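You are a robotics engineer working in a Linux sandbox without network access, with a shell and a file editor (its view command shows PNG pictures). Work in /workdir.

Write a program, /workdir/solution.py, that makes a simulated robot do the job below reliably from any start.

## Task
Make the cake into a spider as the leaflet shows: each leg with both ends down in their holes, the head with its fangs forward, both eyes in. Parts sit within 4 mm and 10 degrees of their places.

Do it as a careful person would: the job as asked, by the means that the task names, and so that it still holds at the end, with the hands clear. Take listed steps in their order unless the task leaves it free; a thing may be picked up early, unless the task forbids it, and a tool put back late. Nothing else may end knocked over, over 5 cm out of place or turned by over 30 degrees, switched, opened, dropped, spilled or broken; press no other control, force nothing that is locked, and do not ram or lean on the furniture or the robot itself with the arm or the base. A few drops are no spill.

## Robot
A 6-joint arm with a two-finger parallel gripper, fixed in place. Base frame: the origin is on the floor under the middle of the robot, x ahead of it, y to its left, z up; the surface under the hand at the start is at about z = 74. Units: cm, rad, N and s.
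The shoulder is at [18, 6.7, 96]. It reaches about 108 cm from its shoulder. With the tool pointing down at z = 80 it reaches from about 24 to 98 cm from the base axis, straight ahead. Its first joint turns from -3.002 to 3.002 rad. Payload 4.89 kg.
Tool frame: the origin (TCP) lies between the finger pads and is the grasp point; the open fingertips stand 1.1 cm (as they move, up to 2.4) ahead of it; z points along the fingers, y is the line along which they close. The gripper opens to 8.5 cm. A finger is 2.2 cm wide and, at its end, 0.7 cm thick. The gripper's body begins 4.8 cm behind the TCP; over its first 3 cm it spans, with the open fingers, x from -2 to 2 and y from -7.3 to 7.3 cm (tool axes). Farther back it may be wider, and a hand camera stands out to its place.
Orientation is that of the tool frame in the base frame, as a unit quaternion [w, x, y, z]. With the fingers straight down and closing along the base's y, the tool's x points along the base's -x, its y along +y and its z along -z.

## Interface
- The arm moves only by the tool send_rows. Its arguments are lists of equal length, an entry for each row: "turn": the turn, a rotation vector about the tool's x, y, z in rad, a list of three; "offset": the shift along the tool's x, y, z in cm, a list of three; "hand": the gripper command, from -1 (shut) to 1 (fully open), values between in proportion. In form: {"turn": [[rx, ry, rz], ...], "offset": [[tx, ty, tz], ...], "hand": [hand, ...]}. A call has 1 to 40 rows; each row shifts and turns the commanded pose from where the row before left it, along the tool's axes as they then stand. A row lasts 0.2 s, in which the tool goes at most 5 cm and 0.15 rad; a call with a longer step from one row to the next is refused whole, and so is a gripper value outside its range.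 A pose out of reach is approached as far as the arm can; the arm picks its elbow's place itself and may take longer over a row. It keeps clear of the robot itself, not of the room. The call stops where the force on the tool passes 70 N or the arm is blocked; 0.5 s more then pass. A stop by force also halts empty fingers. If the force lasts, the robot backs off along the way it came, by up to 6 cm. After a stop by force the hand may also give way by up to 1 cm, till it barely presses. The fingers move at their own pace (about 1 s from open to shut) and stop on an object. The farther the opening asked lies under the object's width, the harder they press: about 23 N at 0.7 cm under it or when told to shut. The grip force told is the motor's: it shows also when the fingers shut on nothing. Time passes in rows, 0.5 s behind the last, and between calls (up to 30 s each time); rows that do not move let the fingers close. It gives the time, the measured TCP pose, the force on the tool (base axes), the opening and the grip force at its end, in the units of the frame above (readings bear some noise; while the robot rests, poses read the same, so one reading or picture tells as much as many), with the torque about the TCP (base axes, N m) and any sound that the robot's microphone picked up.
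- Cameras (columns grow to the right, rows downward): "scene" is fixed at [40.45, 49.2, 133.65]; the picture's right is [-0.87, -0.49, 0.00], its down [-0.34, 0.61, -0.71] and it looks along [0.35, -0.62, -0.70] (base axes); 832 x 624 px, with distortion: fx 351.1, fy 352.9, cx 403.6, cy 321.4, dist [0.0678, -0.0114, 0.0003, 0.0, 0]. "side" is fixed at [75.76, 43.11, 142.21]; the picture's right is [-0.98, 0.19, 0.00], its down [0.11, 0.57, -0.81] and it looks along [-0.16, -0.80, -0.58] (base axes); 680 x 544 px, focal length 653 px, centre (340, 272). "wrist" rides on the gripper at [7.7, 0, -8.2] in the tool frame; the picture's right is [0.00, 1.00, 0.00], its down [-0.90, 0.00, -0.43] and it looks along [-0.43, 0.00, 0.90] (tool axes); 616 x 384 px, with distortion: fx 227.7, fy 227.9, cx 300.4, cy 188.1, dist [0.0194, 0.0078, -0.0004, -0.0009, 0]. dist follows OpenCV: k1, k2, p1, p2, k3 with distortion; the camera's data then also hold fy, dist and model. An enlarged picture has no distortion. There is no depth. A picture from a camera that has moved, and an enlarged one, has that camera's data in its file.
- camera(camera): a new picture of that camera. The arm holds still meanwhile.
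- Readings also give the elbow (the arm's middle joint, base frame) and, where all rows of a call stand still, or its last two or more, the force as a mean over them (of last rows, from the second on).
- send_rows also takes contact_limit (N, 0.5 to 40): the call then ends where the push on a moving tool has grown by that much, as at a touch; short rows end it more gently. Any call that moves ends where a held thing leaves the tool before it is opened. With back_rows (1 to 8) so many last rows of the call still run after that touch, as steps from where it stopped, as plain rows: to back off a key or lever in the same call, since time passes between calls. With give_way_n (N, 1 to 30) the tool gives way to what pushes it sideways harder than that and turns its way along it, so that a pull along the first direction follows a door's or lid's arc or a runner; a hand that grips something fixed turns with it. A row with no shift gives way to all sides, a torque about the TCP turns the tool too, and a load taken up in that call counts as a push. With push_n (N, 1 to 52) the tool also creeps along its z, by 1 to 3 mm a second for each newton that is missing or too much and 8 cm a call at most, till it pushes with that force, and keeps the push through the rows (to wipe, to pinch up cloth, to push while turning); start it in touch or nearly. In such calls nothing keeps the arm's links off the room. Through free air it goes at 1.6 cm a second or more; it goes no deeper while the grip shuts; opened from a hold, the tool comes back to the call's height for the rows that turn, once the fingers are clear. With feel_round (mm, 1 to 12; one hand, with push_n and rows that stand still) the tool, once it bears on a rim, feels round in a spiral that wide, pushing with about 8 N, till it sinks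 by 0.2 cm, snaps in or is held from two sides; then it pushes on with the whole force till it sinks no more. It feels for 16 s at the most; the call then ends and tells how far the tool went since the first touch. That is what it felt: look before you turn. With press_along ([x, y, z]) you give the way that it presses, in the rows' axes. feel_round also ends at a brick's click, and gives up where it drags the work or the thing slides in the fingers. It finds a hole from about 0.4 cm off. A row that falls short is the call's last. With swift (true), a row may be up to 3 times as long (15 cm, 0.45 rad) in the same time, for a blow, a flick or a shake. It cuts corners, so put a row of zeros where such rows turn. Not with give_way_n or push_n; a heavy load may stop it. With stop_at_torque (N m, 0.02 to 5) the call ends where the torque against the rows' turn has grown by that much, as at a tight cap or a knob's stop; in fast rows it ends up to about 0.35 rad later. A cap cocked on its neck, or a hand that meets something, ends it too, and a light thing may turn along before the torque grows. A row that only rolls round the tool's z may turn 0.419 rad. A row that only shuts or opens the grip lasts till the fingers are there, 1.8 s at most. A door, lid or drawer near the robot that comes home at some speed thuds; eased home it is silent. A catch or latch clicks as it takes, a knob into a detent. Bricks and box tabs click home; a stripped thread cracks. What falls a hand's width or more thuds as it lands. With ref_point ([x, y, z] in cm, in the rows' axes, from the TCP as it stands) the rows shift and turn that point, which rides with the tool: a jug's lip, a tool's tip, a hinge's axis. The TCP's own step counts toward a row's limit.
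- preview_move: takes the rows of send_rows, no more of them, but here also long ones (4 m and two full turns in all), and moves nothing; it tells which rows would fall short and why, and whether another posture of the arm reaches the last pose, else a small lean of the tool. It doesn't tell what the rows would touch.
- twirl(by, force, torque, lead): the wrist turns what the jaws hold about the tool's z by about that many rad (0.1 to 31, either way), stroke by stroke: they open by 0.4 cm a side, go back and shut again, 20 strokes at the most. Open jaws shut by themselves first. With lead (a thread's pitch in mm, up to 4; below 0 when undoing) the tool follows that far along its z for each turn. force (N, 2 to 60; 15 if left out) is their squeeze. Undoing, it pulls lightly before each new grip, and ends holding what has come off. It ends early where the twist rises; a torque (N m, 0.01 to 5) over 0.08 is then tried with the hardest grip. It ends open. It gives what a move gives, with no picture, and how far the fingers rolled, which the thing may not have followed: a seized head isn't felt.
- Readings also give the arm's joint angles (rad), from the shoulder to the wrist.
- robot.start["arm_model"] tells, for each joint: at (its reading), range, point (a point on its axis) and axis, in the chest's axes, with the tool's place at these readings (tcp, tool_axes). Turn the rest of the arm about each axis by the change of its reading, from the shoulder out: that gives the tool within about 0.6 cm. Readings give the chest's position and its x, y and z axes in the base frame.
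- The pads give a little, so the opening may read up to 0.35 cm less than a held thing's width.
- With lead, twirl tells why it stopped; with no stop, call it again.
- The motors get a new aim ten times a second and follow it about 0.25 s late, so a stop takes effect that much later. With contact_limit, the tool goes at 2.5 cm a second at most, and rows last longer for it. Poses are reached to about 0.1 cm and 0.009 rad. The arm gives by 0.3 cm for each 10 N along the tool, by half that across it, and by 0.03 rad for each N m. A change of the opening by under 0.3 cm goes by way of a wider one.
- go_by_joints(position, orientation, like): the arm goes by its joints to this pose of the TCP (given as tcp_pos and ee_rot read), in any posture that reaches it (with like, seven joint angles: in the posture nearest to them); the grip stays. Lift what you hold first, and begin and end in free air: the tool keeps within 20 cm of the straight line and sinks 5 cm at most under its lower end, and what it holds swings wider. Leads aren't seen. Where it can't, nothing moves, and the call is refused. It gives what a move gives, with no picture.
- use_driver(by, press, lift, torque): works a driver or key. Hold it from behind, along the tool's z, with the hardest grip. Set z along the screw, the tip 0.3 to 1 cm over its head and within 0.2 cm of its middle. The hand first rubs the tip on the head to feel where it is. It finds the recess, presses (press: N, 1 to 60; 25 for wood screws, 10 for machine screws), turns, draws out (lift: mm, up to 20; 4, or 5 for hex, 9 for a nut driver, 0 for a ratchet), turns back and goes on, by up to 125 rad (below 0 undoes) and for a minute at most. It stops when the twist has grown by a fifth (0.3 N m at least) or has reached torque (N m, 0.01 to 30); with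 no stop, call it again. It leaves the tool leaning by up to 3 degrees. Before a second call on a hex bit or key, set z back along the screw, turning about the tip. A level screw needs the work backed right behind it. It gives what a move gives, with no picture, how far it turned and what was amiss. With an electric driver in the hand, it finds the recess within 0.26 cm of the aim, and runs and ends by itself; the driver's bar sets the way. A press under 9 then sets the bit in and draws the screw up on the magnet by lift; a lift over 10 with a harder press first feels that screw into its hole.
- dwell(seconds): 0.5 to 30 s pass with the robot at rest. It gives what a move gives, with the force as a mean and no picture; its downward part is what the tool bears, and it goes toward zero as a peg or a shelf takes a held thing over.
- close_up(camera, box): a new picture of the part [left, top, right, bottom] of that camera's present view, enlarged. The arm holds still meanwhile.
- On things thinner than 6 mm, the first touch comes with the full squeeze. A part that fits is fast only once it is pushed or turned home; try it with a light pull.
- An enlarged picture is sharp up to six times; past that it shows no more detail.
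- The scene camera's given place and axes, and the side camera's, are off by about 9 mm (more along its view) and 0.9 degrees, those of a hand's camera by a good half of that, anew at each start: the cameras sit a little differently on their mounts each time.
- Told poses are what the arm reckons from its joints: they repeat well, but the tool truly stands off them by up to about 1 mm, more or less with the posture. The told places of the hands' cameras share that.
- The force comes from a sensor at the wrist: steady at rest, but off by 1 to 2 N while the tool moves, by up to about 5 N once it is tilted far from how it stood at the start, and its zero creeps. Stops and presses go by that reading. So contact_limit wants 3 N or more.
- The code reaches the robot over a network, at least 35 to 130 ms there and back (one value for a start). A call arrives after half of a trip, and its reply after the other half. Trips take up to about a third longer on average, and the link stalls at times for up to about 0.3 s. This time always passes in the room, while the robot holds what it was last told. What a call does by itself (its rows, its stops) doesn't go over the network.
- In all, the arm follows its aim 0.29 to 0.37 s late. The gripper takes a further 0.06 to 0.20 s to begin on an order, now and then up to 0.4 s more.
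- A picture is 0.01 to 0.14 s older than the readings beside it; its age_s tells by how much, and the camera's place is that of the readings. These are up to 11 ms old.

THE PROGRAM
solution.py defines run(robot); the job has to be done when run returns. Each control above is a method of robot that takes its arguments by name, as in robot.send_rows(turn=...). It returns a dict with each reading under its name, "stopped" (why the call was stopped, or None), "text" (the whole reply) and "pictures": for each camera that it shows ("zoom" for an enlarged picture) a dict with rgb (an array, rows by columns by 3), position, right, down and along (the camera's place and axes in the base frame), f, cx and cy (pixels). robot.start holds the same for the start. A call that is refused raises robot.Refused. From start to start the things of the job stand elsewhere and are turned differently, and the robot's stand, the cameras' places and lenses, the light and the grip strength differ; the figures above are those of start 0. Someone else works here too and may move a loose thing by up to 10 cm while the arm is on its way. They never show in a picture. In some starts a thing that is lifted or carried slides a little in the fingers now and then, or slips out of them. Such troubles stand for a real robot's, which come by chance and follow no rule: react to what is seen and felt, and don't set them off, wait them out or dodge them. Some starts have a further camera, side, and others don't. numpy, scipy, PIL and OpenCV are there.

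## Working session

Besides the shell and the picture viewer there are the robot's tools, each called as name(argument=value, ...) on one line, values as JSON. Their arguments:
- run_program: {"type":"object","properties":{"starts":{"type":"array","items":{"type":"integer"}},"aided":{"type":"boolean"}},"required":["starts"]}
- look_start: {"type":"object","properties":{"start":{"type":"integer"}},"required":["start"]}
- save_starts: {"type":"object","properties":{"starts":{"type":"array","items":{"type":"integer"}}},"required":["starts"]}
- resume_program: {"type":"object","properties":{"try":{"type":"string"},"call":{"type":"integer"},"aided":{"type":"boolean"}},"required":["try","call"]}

Start 0 reads:
t: 0.0
tcp_pos: [40.82, -34.72, 102.39]
ee_rot: [0.0, -0.001, 1.0, 0.0]
ft_force: [0.0, 0.0, 0.0]
torque: [0.0, 0.0, 0.0]
opening: 8.52
finger_force: 0.0
joint angles: [-1.061, 0.0, 0.0, 1.88, 1.878, 1.571, -1.063]
elbow: [6.6, 0.39, 138.5]
chest position: [0.0, 0.0, 96.0]
chest axes: [[1.0, 0.0004, 0.0], [-0.0004, 1.0, 0.0], [0.0, 0.0, 1.0]]
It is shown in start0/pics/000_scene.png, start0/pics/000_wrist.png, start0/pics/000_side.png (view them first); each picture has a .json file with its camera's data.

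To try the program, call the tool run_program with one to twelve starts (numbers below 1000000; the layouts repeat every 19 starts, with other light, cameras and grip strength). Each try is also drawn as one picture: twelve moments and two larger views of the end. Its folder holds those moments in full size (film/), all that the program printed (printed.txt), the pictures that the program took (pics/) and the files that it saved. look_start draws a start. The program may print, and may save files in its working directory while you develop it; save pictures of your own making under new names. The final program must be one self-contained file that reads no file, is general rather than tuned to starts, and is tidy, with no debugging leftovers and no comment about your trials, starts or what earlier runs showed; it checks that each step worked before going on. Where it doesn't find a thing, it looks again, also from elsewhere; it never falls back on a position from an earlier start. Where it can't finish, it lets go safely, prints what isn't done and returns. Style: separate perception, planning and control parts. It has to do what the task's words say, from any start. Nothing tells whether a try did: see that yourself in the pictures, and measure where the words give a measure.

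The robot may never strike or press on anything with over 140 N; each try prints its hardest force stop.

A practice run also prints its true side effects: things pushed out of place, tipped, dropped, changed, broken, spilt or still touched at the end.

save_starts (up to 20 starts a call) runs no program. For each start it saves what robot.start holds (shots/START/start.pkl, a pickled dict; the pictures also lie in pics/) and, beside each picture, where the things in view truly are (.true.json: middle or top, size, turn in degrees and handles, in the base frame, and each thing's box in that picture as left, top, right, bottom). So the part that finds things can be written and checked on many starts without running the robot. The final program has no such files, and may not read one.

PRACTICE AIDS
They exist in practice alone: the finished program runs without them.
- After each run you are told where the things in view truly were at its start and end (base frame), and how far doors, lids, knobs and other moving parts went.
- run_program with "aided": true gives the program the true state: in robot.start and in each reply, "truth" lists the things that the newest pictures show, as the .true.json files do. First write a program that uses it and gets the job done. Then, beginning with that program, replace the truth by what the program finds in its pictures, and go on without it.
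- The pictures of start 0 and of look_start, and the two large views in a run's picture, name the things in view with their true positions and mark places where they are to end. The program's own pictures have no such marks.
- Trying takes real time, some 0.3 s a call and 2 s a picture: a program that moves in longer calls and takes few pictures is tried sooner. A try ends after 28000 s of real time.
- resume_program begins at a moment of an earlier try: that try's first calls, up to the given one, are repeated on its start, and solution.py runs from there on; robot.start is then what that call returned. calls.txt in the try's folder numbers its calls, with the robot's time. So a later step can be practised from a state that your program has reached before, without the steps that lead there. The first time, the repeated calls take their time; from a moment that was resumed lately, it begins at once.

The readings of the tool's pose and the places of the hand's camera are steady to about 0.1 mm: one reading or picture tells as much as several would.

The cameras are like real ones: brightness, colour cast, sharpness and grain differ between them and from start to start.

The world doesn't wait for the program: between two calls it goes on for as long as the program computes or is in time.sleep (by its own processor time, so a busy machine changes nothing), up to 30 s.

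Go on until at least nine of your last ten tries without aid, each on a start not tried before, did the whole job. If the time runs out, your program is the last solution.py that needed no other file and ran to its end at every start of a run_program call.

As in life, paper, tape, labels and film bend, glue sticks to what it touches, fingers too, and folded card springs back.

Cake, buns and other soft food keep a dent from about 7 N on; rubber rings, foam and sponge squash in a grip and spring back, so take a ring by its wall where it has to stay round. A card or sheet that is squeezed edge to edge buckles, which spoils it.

```bash
cd /workdir; ls -laR . | head -50; for f in start0/pics/*.json; do echo $f; cat $f; echo; done; nproc; free -g; python3 -V; pip list 2>/dev/null
```

```text
.:
total 16
drwxr-xr-x  4 agent agent 4096 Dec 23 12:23 .
drwxr-xr-x 22 root  root  4096 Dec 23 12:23 ..
drwxr-xr-x  2 agent agent 4096 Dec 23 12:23 pics
drwxr-xr-x  3 agent agent 4096 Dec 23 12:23 start0

./pics:
total 8
drwxr-xr-x 2 agent agent 4096 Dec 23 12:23 .
drwxr-xr-x 4 agent agent 4096 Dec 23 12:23 ..

./start0:
total 12
drwxr-xr-x 3 agent agent 4096 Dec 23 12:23 .
drwxr-xr-x 4 agent agent 4096 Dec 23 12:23 ..
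drwxr-xr-x 2 agent agent 4096 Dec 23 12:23 pics

./start0/pics:
total 1508
drwxr-xr-x 2 agent agent   4096 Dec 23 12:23 .
drwxr-xr-x 3 agent agent   4096 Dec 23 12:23 ..
-rw-r--r-- 1 agent agent    268 Jan  1  1970 000_scene.json
-rw-r--r-- 1 agent agent 588986 Jan  1  1970 000_scene.png
-rw-r--r-- 1 agent agent    196 Jan  1  1970 000_side.json
-rw-r--r-- 1 agent agent 617787 Jan  1  1970 000_side.png
-rw-r--r-- 1 agent agent    272 Jan  1  1970 000_wrist.json
-rw-r--r-- 1 agent agent 312013 Jan  1  1970 000_wrist.png
start0/pics/000_scene.json
{"position": [40.45, 49.2, 133.65], "right": [-0.8719, -0.4896, 0.0], "down": [-0.3425, 0.61, -0.7146], "along": [0.3499, -0.6231, -0.6996], "f": 351.1, "cx": 403.6, "cy": 321.4, "fy": 352.9, "dist": [0.0678, -0.0114, 0.0003, 0.0, 0], "model": "radial", "age_s": 0.08}
start0/pics/000_side.json
{"position": [75.76, 43.11, 142.21], "right": [-0.9815, 0.1916, 0.0], "down": [0.1118, 0.5727, -0.8121], "along": [-0.1556, -0.7971, -0.5835], "f": 653.4, "cx": 340.0, "cy": 272.0, "age_s": 0.043}
start0/pics/000_wrist.json
{"position": [33.16, -34.76, 110.6], "right": [-0.0027, 1.0, 0.0001], "down": [0.9022, 0.0024, 0.4312], "along": [0.4312, 0.0013, -0.9022], "f": 227.7, "cx": 300.4, "cy": 188.1, "fy": 227.9, "dist": [0.0194, 0.0078, -0.0004, -0.0009, 0], "model": "radial", "age_s": 0.042}
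2
               total        used        free      shared  buff/cache   available
Mem:               3           0           3           0           0           3
Swap:              0           0           0
Python 3.13.15
```

View /workdir/start0/pics/000_scene.png

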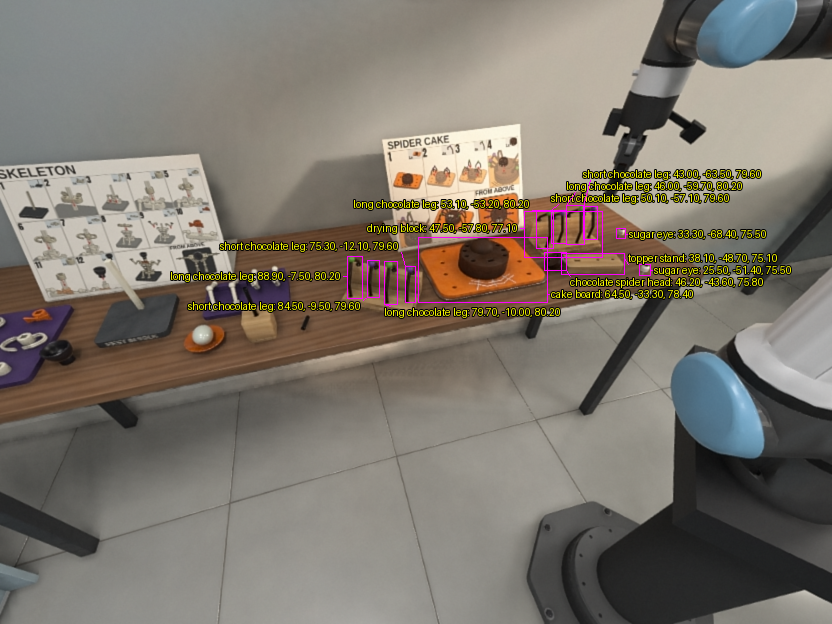

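View /workdir/start0/pics/000_wrist.png

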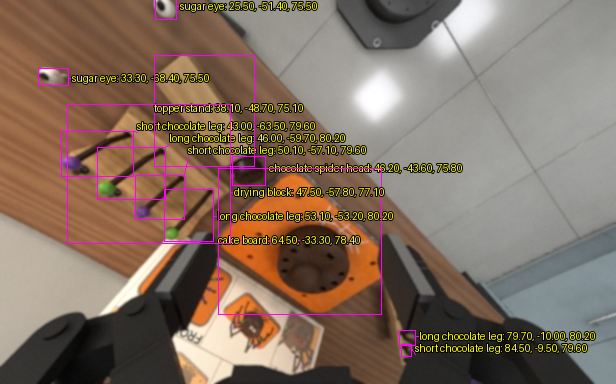

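View /workdir/start0/pics/000_side.png

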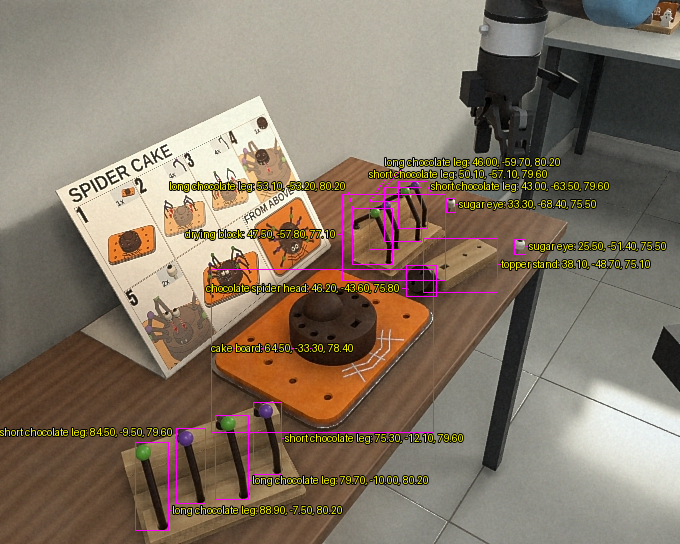

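save_starts(starts=[0,1,2,3,4,5,6,7,8,9,10,11,12,13,14,15,16,17,18])

```text
shots/0: start.pkl, pics/000_scene.true.json, pics/000_wrist.true.json, pics/000_side.true.json
shots/1: start.pkl, pics/000_scene.true.json, pics/000_wrist.true.json, pics/000_side.true.json
shots/2: start.pkl, pics/000_scene.true.json, pics/000_wrist.true.json, pics/000_side.true.json
shots/3: start.pkl, pics/000_scene.true.json, pics/000_wrist.true.json, pics/000_side.true.json
shots/4: start.pkl, pics/000_scene.true.json, pics/000_wrist.true.json, pics/000_side.true.json
shots/5: start.pkl, pics/000_scene.true.json, pics/000_wrist.true.json, pics/000_side.true.json
shots/6: start.pkl, pics/000_scene.true.json, pics/000_wrist.true.json, pics/000_side.true.json
shots/7: start.pkl, pics/000_scene.true.json, pics/000_wrist.true.json, pics/000_side.true.json
shots/8: start.pkl, pics/000_scene.true.json, pics/000_wrist.true.json, pics/000_side.true.json
shots/9: start.pkl, pics/000_scene.true.json, pics/000_wrist.true.json, pics/000_side.true.json
shots/10: start.pkl, pics/000_scene.true.json, pics/000_wrist.true.json, pics/000_side.true.json
shots/11: start.pkl, pics/000_scene.true.json, pics/000_wrist.true.json, pics/000_side.true.json
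shots/12: start.pkl, pics/000_scene.true.json, pics/000_wrist.true.json, pics/000_side.true.json
shots/13: start.pkl, pics/000_scene.true.json, pics/000_wrist.true.json, pics/000_side.true.json
shots/14: start.pkl, pics/000_scene.true.json, pics/000_wrist.true.json, pics/000_side.true.json
shots/15: start.pkl, pics/000_scene.true.json, pics/000_wrist.true.json, pics/000_side.true.json
shots/16: start.pkl, pics/000_scene.true.json, pics/000_wrist.true.json, pics/000_side.true.json
shots/17: start.pkl, pics/000_scene.true.json, pics/000_wrist.true.json, pics/000_side.true.json
shots/18: start.pkl, pics/000_scene.true.json, pics/000_wrist.true.json, pics/000_side.true.json
```

```bash
cd /workdir; ls -R shots/0; for f in shots/0/pics/*.true.json; do echo $f; cat $f; echo; done; python3 -c "
import pickle
d=pickle.load(open('shots/0/start.pkl','rb'))
for k,v in d.items():
    if k=='pictures':
        for c,p in v.items(): print(c,{a:(b if a!='rgb' else b.shape) for a,b in p.items()})
    else: print(k,repr(v))
"; python3 -c "import numpy,scipy,cv2,PIL;print(numpy.__version__,scipy.__version__,cv2.__version__,PIL.__version__)"; python3 -c "import matplotlib" ; python3 -c "import sklearn"; python3 -c "import torch"; which gcc g++ cc
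```

```text
shots/0:
pics
start.pkl

shots/0/pics:
000_scene.json
000_scene.png
000_scene.true.json
000_side.json
000_side.png
000_side.true.json
000_wrist.json
000_wrist.png
000_wrist.true.json
shots/0/pics/000_scene.true.json
{"time_s": 0.0, "things": [{"name": "long chocolate leg", "centre": [88.9, -7.5, 80.2], "size": [8.7, 1.7, 10.7], "yaw": 105.0, "tilt": 0, "foot_top_z": [74.8, 85.6], "box": [347, 256, 362, 298]}, {"name": "short chocolate leg", "centre": [84.5, -9.5, 79.6], "size": [7.1, 1.7, 9.6], "yaw": 105.0, "tilt": 0, "foot_top_z": [74.8, 84.5], "box": [367, 260, 379, 297]}, {"name": "long chocolate leg", "centre": [79.7, -10.0, 80.2], "size": [8.7, 1.7, 10.7], "yaw": 105.0, "tilt": 0, "foot_top_z": [74.8, 85.6], "box": [384, 261, 397, 304]}, {"name": "short chocolate leg", "centre": [75.3, -12.1, 79.6], "size": [7.1, 1.7, 9.6], "yaw": 105.0, "tilt": 0, "foot_top_z": [74.8, 84.5], "box": [405, 266, 415, 302]}, {"name": "long chocolate leg", "centre": [53.1, -53.2, 80.2], "size": [8.7, 1.7, 10.7], "yaw": 133.0, "tilt": 0, "foot_top_z": [74.8, 85.6], "box": [536, 210, 553, 248]}, {"name": "short chocolate leg", "centre": [50.1, -57.1, 79.6], "size": [7.1, 1.7, 9.6], "yaw": 133.0, "tilt": 0, "foot_top_z": [74.8, 84.5], "box": [551, 210, 566, 243]}, {"name": "long chocolate leg", "centre": [46.0, -59.7, 80.2], "size": [8.7, 1.7, 10.7], "yaw": 133.0, "tilt": 0, "foot_top_z": [74.8, 85.6], "box": [566, 205, 584, 244]}, {"name": "short chocolate leg", "centre": [43.0, -63.5, 79.6], "size": [7.1, 1.7, 9.6], "yaw": 133.0, "tilt": 0, "foot_top_z": [74.8, 84.5], "box": [583, 206, 597, 239]}, {"name": "chocolate spider head", "centre": [46.2, -43.6, 75.8], "size": [5.0, 5.0, 3.8], "yaw": 17.0, "tilt": 45, "foot_top_z": [72.4, 79.1], "box": [544, 252, 566, 270]}, {"name":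 "sugar eye", "centre": [33.3, -68.4, 75.5], "size": [1.9, 1.9, 3.0], "yaw": 3.0, "tilt": 0, "foot_top_z": [74.0, 77.0], "box": [616, 228, 625, 238]}, {"name": "sugar eye", "centre": [25.5, -51.4, 75.5], "size": [1.9, 1.9, 3.0], "yaw": 155.0, "tilt": 0, "foot_top_z": [74.0, 77.0], "box": [639, 264, 650, 275]}, {"name": "topper stand", "centre": [38.1, -48.7, 75.1], "size": [15.0, 6.0, 2.3], "yaw": -149.0, "tilt": 0, "foot_top_z": [74.0, 76.3], "box": [561, 253, 624, 274]}, {"name": "cake board", "centre": [64.5, -33.3, 78.4], "size": [31.2, 23.2, 8.8], "yaw": -135.0, "tilt": 0, "foot_top_z": [74.0, 82.8], "box": [418, 237, 547, 302]}, {"name": "drying block", "centre": [47.5, -57.8, 77.1], "size": [19.0, 11.2, 6.2], "yaw": -137.0, "tilt": 0, "foot_top_z": [74.0, 80.2], "box": [524, 211, 602, 257]}]}
shots/0/pics/000_side.true.json
{"time_s": 0.0, "things": [{"name": "long chocolate leg", "centre": [88.9, -7.5, 80.2], "size": [8.7, 1.7, 10.7], "yaw": 105.0, "tilt": 0, "foot_top_z": [74.8, 85.6], "box": [135, 442, 168, 530]}, {"name": "short chocolate leg", "centre": [84.5, -9.5, 79.6], "size": [7.1, 1.7, 9.6], "yaw": 105.0, "tilt": 0, "foot_top_z": [74.8, 84.5], "box": [176, 428, 205, 503]}, {"name": "long chocolate leg", "centre": [79.7, -10.0, 80.2], "size": [8.7, 1.7, 10.7], "yaw": 105.0, "tilt": 0, "foot_top_z": [74.8, 85.6], "box": [215, 415, 248, 499]}, {"name": "short chocolate leg", "centre": [75.3, -12.1, 79.6], "size": [7.1, 1.7, 9.6], "yaw": 105.0, "tilt": 0, "foot_top_z": [74.8, 84.5], "box": [253, 402, 281, 474]}, {"name": "long chocolate leg", "centre": [53.1, -53.2, 80.2], "size": [8.7, 1.7, 10.7], "yaw": 133.0, "tilt": 0, "foot_top_z": [74.8, 85.6], "box": [352, 208, 392, 264]}, {"name": "short chocolate leg", "centre": [50.1, -57.1, 79.6], "size": [7.1, 1.7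, 9.6], "yaw": 133.0, "tilt": 0, "foot_top_z": [74.8, 84.5], "box": [369, 201, 399, 249]}, {"name": "long chocolate leg", "centre": [46.0, -59.7, 80.2], "size": [8.7, 1.7, 10.7], "yaw": 133.0, "tilt": 0, "foot_top_z": [74.8, 85.6], "box": [384, 187, 421, 241]}, {"name": "short chocolate leg", "centre": [43.0, -63.5, 79.6], "size": [7.1, 1.7, 9.6], "yaw": 133.0, "tilt": 0, "foot_top_z": [74.8, 84.5], "box": [398, 181, 427, 228]}, {"name": "chocolate spider head", "centre": [46.2, -43.6, 75.8], "size": [5.0, 5.0, 3.8], "yaw": 17.0, "tilt": 45, "foot_top_z": [72.4, 79.1], "box": [406, 265, 436, 296]}, {"name": "sugar eye", "centre": [33.3, -68.4, 75.5], "size": [1.9, 1.9, 3.0], "yaw": 3.0, "tilt": 0, "foot_top_z": [74.0, 77.0], "box": [446, 198, 455, 212]}, {"name": "sugar eye", "centre": [25.5, -51.4, 75.5], "size": [1.9, 1.9, 3.0], "yaw": 155.0, "tilt": 0, "foot_top_z": [74.0, 77.0], "box": [514, 239, 525, 254]}, {"name": "topper stand", "centre": [38.1, -48.7, 75.1], "size": [15.0, 6.0, 2.3], "yaw": -149.0, "tilt": 0, "foot_top_z": [74.0, 76.3], "box": [423, 238, 497, 292]}, {"name": "cake board", "centre": [64.5, -33.3, 78.4], "size": [31.2, 23.2, 8.8], "yaw": -135.0, "tilt": 0, "foot_top_z": [74.0, 82.8], "box": [211, 269, 433, 432]}, {"name": "drying block", "centre": [47.5, -57.8, 77.1], "size": [19.0, 11.2, 6.2], "yaw": -137.0, "tilt": 0, "foot_top_z": [74.0, 80.2], "box": [342, 194, 445, 280]}]}
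shots/0/pics/000_wrist.true.json
{"time_s": 0.0, "things": [{"name": "long chocolate leg", "centre": [88.9, -7.5, 80.2], "size": [8.7, 1.7, 10.7], "yaw": 105.0, "tilt": 0, "foot_top_z": [74.8, 85.6]}, {"name": "short chocolate leg", "centre": [84.5, -9.5, 79.6], "size": [7.1, 1.7, 9.6], "yaw": 105.0, "tilt": 0, "foot_top_z": [74.8, 84.5], "box": [401, 344, 411, 356]}, {"name": "long chocolate leg", "centre": [79.7, -10.0, 80.2], "size": [8.7, 1.7, 10.7], "yaw": 105.0, "tilt": 0, "foot_top_z": [74.8, 85.6], "box": [399, 330, 415, 345]}, {"name": "short chocolate leg", "centre": [75.3, -12.1, 79.6], "size": [7.1, 1.7, 9.6], "yaw": 105.0, "tilt": 0, "foot_top_z": [74.8, 84.5]}, {"name": "long chocolate leg", "centre": [53.1, -53.2, 80.2], "size": [8.7, 1.7, 10.7], "yaw": 133.0, "tilt": 0, "foot_top_z": [74.8, 85.6], "box": [164, 189, 213, 241]}, {"name": "short chocolate leg", "centre": [50.1, -57.1, 79.6], "size": [7.1, 1.7, 9.6], "yaw": 133.0, "tilt": 0, "foot_top_z": [74.8, 84.5], "box": [135, 175, 184, 219]}, {"name": "long chocolate leg", "centre": [46.0, -59.7, 80.2], "size": [8.7, 1.7, 10.7], "yaw": 133.0, "tilt": 0, "foot_top_z": [74.8, 85.6], "box": [97, 147, 165, 199]}, {"name": "short chocolate leg", "centre": [43.0, -63.5, 79.6], "size": [7.1, 1.7, 9.6], "yaw": 133.0, "tilt": 0, "foot_top_z": [74.8, 84.5], "box": [61, 131, 133, 176]}, {"name": "chocolate spider head", "centre": [46.2, -43.6, 75.8], "size": [5.0, 5.0, 3.8], "yaw": 17.0, "tilt": 45, "foot_top_z": [72.4, 79.1], "box": [232, 156, 265, 185]}, {"name": "sugar eye", "centre": [33.3, -68.4, 75.5], "size": [1.9, 1.9, 3.0], "yaw": 3.0, "tilt": 0, "foot_top_z": [74.0, 77.0], "box": [38, 68, 68, 85]}, {"name": "sugar eye", "centre": [25.5, -51.4, 75.5], "size": [1.9, 1.9, 3.0], "yaw": 155.0, "tilt": 0, "foot_top_z":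 [74.0, 77.0], "box": [155, -4, 176, 19]}, {"name": "topper stand", "centre": [38.1, -48.7, 75.1], "size": [15.0, 6.0, 2.3], "yaw": -149.0, "tilt": 0, "foot_top_z": [74.0, 76.3], "box": [154, 55, 254, 166]}, {"name": "cake board", "centre": [64.5, -33.3, 78.4], "size": [31.2, 23.2, 8.8], "yaw": -135.0, "tilt": 0, "foot_top_z": [74.0, 82.8], "box": [218, 168, 381, 314]}, {"name": "drying block", "centre": [47.5, -57.8, 77.1], "size": [19.0, 11.2, 6.2], "yaw": -137.0, "tilt": 0, "foot_top_z": [74.0, 80.2], "box": [67, 104, 230, 243]}]}
stopped None
text 't: 0.0\ntcp_pos: [40.82, -34.72, 102.39]\nee_rot: [0.0, -0.001, 1.0, 0.0]\nft_force: [0.0, 0.0, 0.0]\ntorque: [0.0, 0.0, 0.0]\nopening: 8.52\nfinger_force: 0.0\njoint angles: [-1.061, 0.0, 0.0, 1.88, 1.878, 1.571, -1.063]\nelbow: [6.6, 0.39, 138.5]\nchest position: [0.0, 0.0, 96.0]\nchest axes: [[1.0, 0.0004, 0.0], [-0.0004, 1.0, 0.0], [0.0, 0.0, 1.0]]'
t 0.0
tcp_pos [40.82, -34.72, 102.39]
ee_rot [0.0, -0.001, 1.0, 0.0]
ft_force [0.0, 0.0, 0.0]
torque [0.0, 0.0, 0.0]
opening 8.52
finger_force 0.0
joint angles [-1.061, 0.0, 0.0, 1.88, 1.878, 1.571, -1.063]
elbow [6.6, 0.39, 138.5]
chest position [0.0, 0.0, 96.0]
chest axes [[1.0, 0.0004, 0.0], [-0.0004, 1.0, 0.0], [0.0, 0.0, 1.0]]
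scene {'position': array([ 40.45,  49.2 , 133.65]), 'right': array([-0.8719, -0.4896,  0.    ]), 'down': array([-0.3425,  0.61  , -0.7146]), 'along': array([ 0.3499, -0.6231, -0.6996]), 'f': 351.1, 'cx': 403.6, 'cy': 321.4, 'fy': 352.9, 'dist': array([ 0.0678, -0.0114,  0.0003,  0.    ,  0.    ]), 'model': 'radial', 'age_s': 0.08, 'rgb': (624, 832, 3)}
wrist {'position': array([ 33.16, -34.76, 110.6 ]), 'right': array([-2.7e-03,  1.0e+00,  1.0e-04]), 'down': array([0.9022, 0.0024, 0.4312]), 'along': array([ 0.4312,  0.0013, -0.9022]), 'f': 227.7, 'cx': 300.4, 'cy': 188.1, 'fy': 227.9, 'dist': array([ 0.0194,  0.0078, -0.0004, -0.0009,  0.    ]), 'model': 'radial', 'age_s': 0.042, 'rgb': (384, 616, 3)}
side {'position': array([ 75.76,  43.11, 142.21]), 'right': array([-0.9815,  0.1916,  0.    ]), 'down': array([ 0.1118,  0.5727, -0.8121]), 'along': array([-0.1556, -0.7971, -0.5835]), 'f': 653.4, 'cx': 340.0, 'cy': 272.0, 'age_s': 0.043, 'rgb': (544, 680, 3)}
arm_model {'at': [-1.06116, -0.00087, 0.0, 1.87972, 1.87885, 1.57027, -1.06273], 'range': [[-2.96706, 2.96706], [-1.65806, 1.95477], [0.0, 0.0], [0.03491, 2.86234], [-1.15192, 4.76475], [-2.96706, 2.96706], [-3.05433, 3.05433]], 'point': [[6.0, 0.0, 0.0], [18.05, 6.73, 0.0], [18.05, 6.73, 0.0], [6.59, 0.37, 42.5], [24.82, -32.24, 30.61], [35.9, -26.04, 30.61], [40.78, -34.77, 20.61]], 'axis': [[0.0, 0.0, 1.0], [0.873, 0.4878, 0.0], [0.0, 0.0, 0.0], [0.873, 0.4878, 0.0], [-0.873, -0.4878, 0.0], [-0.4878, 0.873, 0.0002], [0.0004, 0.0004, -1.0]], 'slides': [False, False, False, False, False, False, False], 'tcp': [40.79, -34.76, 6.4], 'tool_axes': [[-1.0, -0.0014, -0.0004], [-0.0014, 1.0, 0.0004], [0.0004, 0.0004, -1.0]]}
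2.3.5 1.16.1 4.12.0 12.3.0Traceback (most recent call last):
  File "<string>", line 1, in <module>
    import matplotlib
ModuleNotFoundError: No module named 'matplotlib'
Traceback (most recent call last):
  File "<string>", line 1, in <module>
    import sklearn
ModuleNotFoundError: No module named 'sklearn'
Traceback (most recent call last):
  File "<string>", line 1, in <module>
    import torch
ModuleNotFoundError: No module named 'torch'
which: no gcc in (/usr/local/sbin:/usr/local/bin:/usr/sbin:/usr/bin:/sbin:/bin)
which: no g++ in (/usr/local/sbin:/usr/local/bin:/usr/sbin:/usr/bin:/sbin:/bin)
which: no cc in (/usr/local/sbin:/usr/local/bin:/usr/sbin:/usr/bin:/sbin:/bin)
```

```bash
cd /workdir; mkdir -p tmp; cat > tmp/mont.py <<'E'
import pickle,numpy as np,json,cv2
from PIL import Image
for s in range(19):
    d=pickle.load(open(f'shots/{s}/start.pkl','rb'))
    print('==',s,d['tcp_pos'],d['ee_rot'],d['joint angles'],list(d['pictures']),d['chest position'],d['chest axes'][0], d['pictures']['scene']['position'], d['arm_model']['point'][1])
    seen={}
    for c in d['pictures']:
        for t in json.load(open(f'shots/{s}/pics/000_{c}.true.json'))['things']:
            seen[(t['name'],tuple(t['centre']))]=t
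    for k,t in seen.items():
        print('   ',t['name'],t['centre'],t['size'],t['yaw'],t['tilt'],t['foot_top_z'],{a:b for a,b in t.items() if a not in('name','centre','size','yaw','tilt','foot_top_z','box')} or '')
E
python3 tmp/mont.py > tmp/all.txt; grep == tmp/all.txt; sed -n 16,80p tmp/all.txt
```

```text
== 0 [40.82, -34.72, 102.39] [0.0, -0.001, 1.0, 0.0] [-1.061, 0.0, 0.0, 1.88, 1.878, 1.571, -1.063] ['scene', 'wrist', 'side'] [0.0, 0.0, 96.0] [1.0, 0.0004, 0.0] [ 40.45  49.2  133.65] [18.05, 6.73, 0.0]
== 1 [39.86, -20.33, 104.5] [-0.001, 0.003, 1.0, -0.001] [-0.885, -0.265, 0.0, 2.049, 1.785, 1.573, -0.881] ['scene', 'wrist', 'side'] [0.0, -0.0, 95.99] [1.0, 0.0004, 0.0] [ 40.37 -64.66 149.36] [16.68, 8.73, 0.0]
== 2 [55.34, 8.73, 99.32] [0.001, 0.0, 1.0, 0.0] [-0.096, 0.047, 0.0, 1.913, 1.962, 1.571, -0.096] ['scene', 'wrist', 'side'] [-0.0, -0.01, 96.01] [1.0, 0.0004, 0.0] [  5.67 -49.6  133.53] [7.32, 13.74, 0.0]
== 3 [60.18, -12.1, 99.6] [0.0, 0.0, 1.0, 0.0] [-0.464, 0.173, 0.0, 1.766, 1.939, 1.571, -0.464] ['scene', 'wrist', 'side'] [-0.0, 0.01, 95.98] [1.0, 0.0004, 0.0] [ 22.75  49.06 134.11] [12.17, 12.34, 0.0]
== 4 [55.66, -6.67, 108.42] [0.0, 0.0, 1.0, 0.0] [-0.405, -0.01, 0.0, 1.733, 1.721, 1.571, -0.405] ['scene', 'wrist', 'side'] [-0.02, -0.0, 96.01] [1.0, 0.0004, 0.0] [ 22.12  63.79 150.13] [11.44, 12.68, 0.0]
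== 5 [11.65, -46.29, 109.73] [0.0, 0.0, 1.0, 0.0] [-1.742, -0.101, 0.0, 1.784, 1.682, 1.571, -1.742] ['scene', 'wrist', 'side'] [0.02, 0.0, 96.01] [1.0, 0.0004, 0.0] [  5.77 -50.23 149.55] [19.6, -2.34, 0.0]
== 6 [60.56, -14.33, 102.95] [0.0, 0.0, 1.0, 0.0] [-0.497, 0.168, 0.0, 1.681, 1.848, 1.571, -0.497] ['scene', 'wrist', 'side'] [0.01, -0.0, 96.01] [1.0, 0.0004, 0.0] [ 22.03  63.89 149.91] [12.58, 12.13, 0.0]
== 7 [35.2, -49.21, 105.46] [0.0, -0.001, 1.0, 0.001] [-1.272, 0.173, 0.0, 1.609, 1.78, 1.571, -1.272] ['scene', 'wrist', 'side'] [-0.01, -0.01, 96.0] [1.0, 0.0004, 0.0] [ 39.79  63.86 149.99] [19.19, 4.06, 0.0]
== 8 [49.17, -15.31, 102.9] [0.0, 0.0, 1.0, 0.0] [-0.639, -0.089, 0.0, 1.95, 1.862, 1.571, -0.639] ['scene', 'wrist', 'side'] [-0.0, 0.01, 96.01] [1.0, 0.0004, 0.0] [  5.63 -49.63 133.5 ] [14.22, 11.08, 0.0]
== 9 [45.71, -20.24, 105.06] [0.0, -0.001, 1.0, -0.001] [-0.777, -0.134, 0.0, 1.932, 1.798, 1.573, -0.777] ['scene', 'wrist', 'side'] [-0.0, 0.01, 96.01] [1.0, 0.0004, 0.0] [ 22.83 -64.66 133.64] [15.67, 9.84, 0.0]
== 10 [34.15, -36.75, 108.58] [0.0, 0.0, 1.0, -0.002] [-1.21, -0.106, 0.0, 1.819, 1.714, 1.573, -1.21] ['scene', 'wrist', 'side'] [-0.0, 0.01, 96.03] [1.0, 0.0, 0.0] [ 40.27  63.78 134.26] [18.91, 4.87, 0.0]
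== 11 [56.02, 1.65, 105.21] [0.0, 0.001, 1.0, 0.0] [-0.239, 0.002, 0.0, 1.803, 1.805, 1.571, -0.237] ['scene', 'wrist', 'side'] [-0.0, 0.02, 96.01] [1.0, 0.0, 0.0] [ 40.24  63.98 133.82] [9.26, 13.41, 0.0]
== 12 [51.33, -36.3, 102.66] [0.0, 0.0, 1.0, 0.0] [-0.908, 0.208, 0.0, 1.639, 1.848, 1.571, -0.909] ['scene', 'wrist', 'side'] [0.0, 0.0, 95.98] [1.0, 0.0, 0.0] [ 40.39  63.91 134.  ] [16.88, 8.49, 0.0]
== 13 [4.29, -50.32, 100.22] [0.0, 0.0, 1.0, 0.0] [-1.874, 0.045, 0.0, 1.892, 1.937, 1.571, -1.874] ['scene', 'wrist', 'side'] [0.02, 0.01, 95.98] [1.0, 0.0, 0.0] [  5.61 -49.9  149.42] [19.17, -4.12, 0.0]
== 14 [56.06, -3.39, 109.45] [0.0, -0.001, 1.0, 0.0] [-0.339, -0.012, 0.0, 1.707, 1.695, 1.571, -0.339] ['scene', 'wrist', 'side'] [0.02, -0.01, 96.0] [1.0, 0.0004, 0.0] [ 40.18  48.95 133.85] [10.58, 13.02, 0.0]
== 15 [50.17, -36.54, 104.81] [0.0, 0.0, 1.0, 0.0] [-0.927, 0.178, 0.0, 1.62, 1.798, 1.571, -0.927] ['scene', 'wrist', 'side'] [0.01, 0.01, 96.0] [1.0, 0.0, 0.0] [ 40.67 -64.91 133.45] [17.04, 8.28, 0.0]
== 16 [50.19, -24.09, 100.82] [0.0, -0.001, 1.0, 0.0] [-0.77, 0.04, 0.0, 1.881, 1.92, 1.571, -0.771] ['scene', 'wrist', 'side'] [0.0, 0.01, 95.99] [1.0, 0.0, 0.0] [ 39.97 -64.21 133.53] [15.6, 9.92, 0.0]
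== 17 [43.08, -17.02, 100.88] [-0.001, 0.0, 1.0, 0.0] [-0.764, -0.204, 0.0, 2.1, 1.895, 1.571, -0.766] ['scene', 'wrist', 'side'] [-0.0, -0.01, 95.99] [1.0, 0.0004, 0.0] [ 22.76  49.2  133.9 ] [15.56, 9.95, 0.0]
== 18 [47.89, -30.66, 104.2] [0.0, 0.0, 1.0, 0.0] [-0.894, 0.052, 0.0, 1.777, 1.831, 1.571, -0.894] ['scene', 'wrist', 'side'] [-0.01, -0.0, 96.01] [1.0, 0.0, 0.0] [ 22.34  49.07 133.72] [16.75, 8.65, 0.0]
== 1 [39.86, -20.33, 104.5] [-0.001, 0.003, 1.0, -0.001] [-0.885, -0.265, 0.0, 2.049, 1.785, 1.573, -0.881] ['scene', 'wrist', 'side'] [0.0, -0.0, 95.99] [1.0, 0.0004, 0.0] [ 40.37 -64.66 149.36] [16.68, 8.73, 0.0]
    long chocolate leg [88.4, -5.4, 80.2] [8.7, 1.7, 10.7] 128.0 0 [74.8, 85.6] 
    short chocolate leg [85.2, -9.0, 79.6] [7.1, 1.7, 9.6] 128.0 0 [74.8, 84.5] 
    long chocolate leg [80.9, -11.3, 80.2] [8.7, 1.7, 10.7] 128.0 0 [74.8, 85.6] 
    short chocolate leg [77.6, -14.9, 79.6] [7.1, 1.7, 9.6] 128.0 0 [74.8, 84.5] 
    long chocolate leg [49.8, -55.6, 80.2] [8.7, 1.7, 10.7] 138.0 0 [74.8, 85.6] 
    short chocolate leg [47.2, -59.7, 79.6] [7.1, 1.7, 9.6] 138.0 0 [74.8, 84.5] 
    long chocolate leg [43.4, -62.7, 80.2] [8.7, 1.7, 10.7] 138.0 0 [74.8, 85.6] 
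    short chocolate leg [40.8, -66.8, 79.6] [7.1, 1.7, 9.6] 138.0 0 [74.8, 84.5] 
    chocolate spider head [24.7, -49.9, 75.9] [5.0, 5.0, 3.8] 23.0 0 [74.0, 77.8] 
    sugar eye [33.2, -40.5, 75.5] [1.9, 1.9, 3.0] -90.0 0 [74.0, 77.0] 
    sugar eye [37.1, -75.8, 75.5] [1.9, 1.9, 3.0] -53.0 0 [74.0, 77.0] 
    cake board [61.0, -36.9, 78.4] [31.2, 23.2, 8.8] -135.0 0 [74.0, 82.8] 
    topper stand [33.3, -50.2, 75.1] [15.0, 6.0, 2.3] -135.0 0 [74.0, 76.3] 
== 2 [55.34, 8.73, 99.32] [0.001, 0.0, 1.0, 0.0] [-0.096, 0.047, 0.0, 1.913, 1.962, 1.571, -0.096] ['scene', 'wrist', 'side'] [-0.0, -0.01, 96.01] [1.0, 0.0004, 0.0] [  5.67 -49.6  133.53] [7.32, 13.74, 0.0]
    long chocolate leg [84.8, 6.4, 80.2] [8.7, 1.7, 10.7] 147.0 0 [74.8, 85.6] 
    short chocolate leg [82.9, 1.9, 79.6] [7.1, 1.7, 9.6] 147.0 0 [74.8, 84.5] 
    long chocolate leg [79.6, -1.6, 80.2] [8.7, 1.7, 10.7] 147.0 0 [74.8, 85.6] 
    short chocolate leg [77.6, -6.1, 79.6] [7.1, 1.7, 9.6] 147.0 0 [74.8, 84.5] 
    long chocolate leg [46.0, -39.2, 80.2] [8.7, 1.7, 10.7] 139.0 0 [74.8, 85.6] 
    short chocolate leg [43.4, -43.3, 79.6] [7.1, 1.7, 9.6] 139.0 0 [74.8, 84.5] 
    long chocolate leg [39.7, -46.4, 80.2] [8.7, 1.7, 10.7] 139.0 0 [74.8, 85.6] 
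    short chocolate leg [37.1, -50.6, 79.6] [7.1, 1.7, 9.6] 139.0 0 [74.8, 84.5] 
    chocolate spider head [37.2, -63.2, 75.9] [5.0, 5.0, 3.8] 49.0 0 [74.0, 77.8] 
    sugar eye [49.6, -50.5, 75.5] [1.9, 1.9, 3.0] 143.0 0 [74.0, 77.0] 
    sugar eye [26.7, -35.0, 75.5] [1.9, 1.9, 3.0] 123.0 0 [74.0, 77.0] 
    drying block [80.5, 0.6, 77.1] [19.0, 11.2, 6.2] -123.0 0 [74.0, 80.2] 
    cake board [61.0, -22.7, 78.4] [31.2, 23.2, 8.8] -135.0 0 [74.0, 82.8] 
    marker cap [88.9, 19.0, 74.5] [1.1, 1.1, 4.2] 25.0 90 [74.0, 75.1] 
== 3 [60.18, -12.1, 99.6] [0.0, 0.0, 1.0, 0.0] [-0.464, 0.173, 0.0, 1.766, 1.939, 1.571, -0.464] ['scene', 'wrist', 'side'] [-0.0, 0.01, 95.98] [1.0, 0.0004, 0.0] [ 22.75  49.06 134.11] [12.17, 12.34, 0.0]
    long chocolate leg [96.4, -14.4, 80.2] [8.7, 1.7, 10.7] 117.0 0 [74.8, 85.6] 
    short chocolate leg [92.5, -17.3, 79.6] [7.1, 1.7, 9.6] 117.0 0 [74.8, 84.5] 
    long chocolate leg [87.9, -18.8, 80.2] [8.7, 1.7, 10.7] 117.0 0 [74.8, 85.6] 
    short chocolate leg [83.9, -21.7, 79.6] [7.1, 1.7, 9.6] 117.0 0 [74.8, 84.5] 
    long chocolate leg [48.3, -57.8, 80.2] [8.7, 1.7, 10.7] 137.0 0 [74.8, 85.6] 
    short chocolate leg [45.7, -61.9, 79.6] [7.1, 1.7, 9.6] 137.0 0 [74.8, 84.5] 
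    long chocolate leg [41.8, -64.9, 80.2] [8.7, 1.7, 10.7] 137.0 0 [74.8, 85.6] 
    short chocolate leg [39.2, -68.9, 79.6] [7.1, 1.7, 9.6] 137.0 0 [74.8, 84.5] 
    chocolate spider head [24.8, -65.2, 75.9] [5.0, 5.0, 3.8] -132.0 0 [74.0, 77.8] 
    sugar eye [26.2, -57.8, 75.5] [1.9, 1.9, 3.0] 134.0 0 [74.0, 77.0] 
    sugar eye [43.2, -48.1, 75.5] [1.9, 1.9, 3.0] -49.0 0 [74.0, 77.0] 
    cake board [61.0, -36.9, 78.4] [31.2, 23.2, 8.8] -135.0 0 [74.0, 82.8] 
    drying block [89.8, -17.3, 77.1] [19.0, 11.2, 6.2] -153.0 0 [74.0, 80.2] 
    marker cap [88.9, 4.8, 74.5] [1.1, 1.1, 4.2] 25.0 90 [74.0, 75.1] 
== 4 [55.66, -6.67, 108.42] [0.0, 0.0, 1.0, 0.0] [-0.405, -0.01, 0.0, 1.733, 1.721, 1.571, -0.405] ['scene', 'wrist', 'side'] [-0.02, -0.0, 96.01] [1.0, 0.0004, 0.0] [ 22.12  63.79 150.13] [11.44, 12.68, 0.0]
    long chocolate leg [89.3, -3.9, 80.2] [8.7, 1.7, 10.7] 126.0 0 [74.8, 85.6] 
    short chocolate leg [85.9, -7.4, 79.6] [7.1, 1.7, 9.6] 126.0 0 [74.8, 84.5] 
    long chocolate leg [81.5, -9.6, 80.2] [8.7, 1.7, 10.7] 126.0 0 [74.8, 85.6] 
    short chocolate leg [78.1, -13.0, 79.6] [7.1, 1.7, 9.6] 126.0 0 [74.8, 84.5] 
    long chocolate leg [52.9, -50.3, 80.2] [8.7, 1.7, 10.7] 136.0 0 [74.8, 85.6] 
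    short chocolate leg [50.2, -54.3, 79.6] [7.1, 1.7, 9.6] 136.0 0 [74.8, 84.5] 
    long chocolate leg [46.3, -57.2, 80.2] [8.7, 1.7, 10.7] 136.0 0 [74.8, 85.6] 
    short chocolate leg [43.5, -61.2, 79.6] [7.1, 1.7, 9.6] 136.0 0 [74.8, 84.5] 
    chocolate spider head [38.1, -40.0, 75.7] [5.0, 5.0, 3.8] 43.0 44 [72.6, 78.9] 
    sugar eye [31.2, -64.8, 75.5] [1.9, 1.9, 3.0] 5.0 0 [74.0, 77.0] 
    sugar eye [34.5, -56.7, 75.5] [1.9, 1.9, 3.0] 25.0 0 [74.0, 77.0] 
    cake board [64.5, -33.3, 78.4] [31.2, 23.2, 8.8] -135.0 0 [74.0, 82.8] 
    drying block [83.2, -7.8, 77.1] [19.0, 11.2, 6.2] -144.0 0 [74.0, 80.2] 
== 5 [11.65, -46.29, 109.73] [0.0, 0.0, 1.0, 0.0] [-1.742, -0.101, 0.0, 1.784, 1.682, 1.571, -1.742] ['scene', 'wrist', 'side'] [0.02, 0.0, 96.01] [1.0, 0.0004, 0.0] [  5.77 -50.23 149.55] [19.6, -2.34, 0.0]
    long chocolate leg [78.2, -25.0, 80.2] [8.7, 1.7, 10.7] 172.0 0 [74.8, 85.6] 
    short chocolate leg [78.3, -29.9, 79.6] [7.1, 1.7, 9.6] 172.0 0 [74.8, 84.5] 
    long chocolate leg [76.8, -34.5, 80.2] [8.7, 1.7, 10.7] 172.0 0 [74.8, 85.6] 
    short chocolate leg [76.9, -39.4, 79.6] [7.1, 1.7, 9.6] 172.0 0 [74.8, 84.5] 
    long chocolate leg [42.9, -68.3, 80.2] [8.7, 1.7, 10.7] 140.0 0 [74.8, 85.6] 
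    short chocolate leg [40.4, -72.5, 79.6] [7.1, 1.7, 9.6] 140.0 0 [74.8, 84.5] 
```

```bash
cd /workdir; cat > tmp/m2.py <<'E'
import pickle,numpy as np,json,cv2
from PIL import Image
D=[pickle.load(open(f'shots/{s}/start.pkl','rb')) for s in range(19)]
for c,(w,h),n in (('scene',(500,375),4),('wrist',(500,312),4),('side',(500,400),4)):
    ims=[]
    for s,d in enumerate(D):
        im=cv2.resize(d['pictures'][c]['rgb'],(w,h),interpolation=cv2.INTER_AREA).copy()
        cv2.putText(im,str(s),(5,25),0,0.9,(255,0,0),2); ims.append(im)
    ims.append(ims[0]*0)
    Image.fromarray(np.vstack([np.hstack(ims[i:i+n]) for i in range(0,20,n)])).save(f'tmp/m_{c}.png')
E
python3 tmp/m2.py
```

```text
(no output)
```

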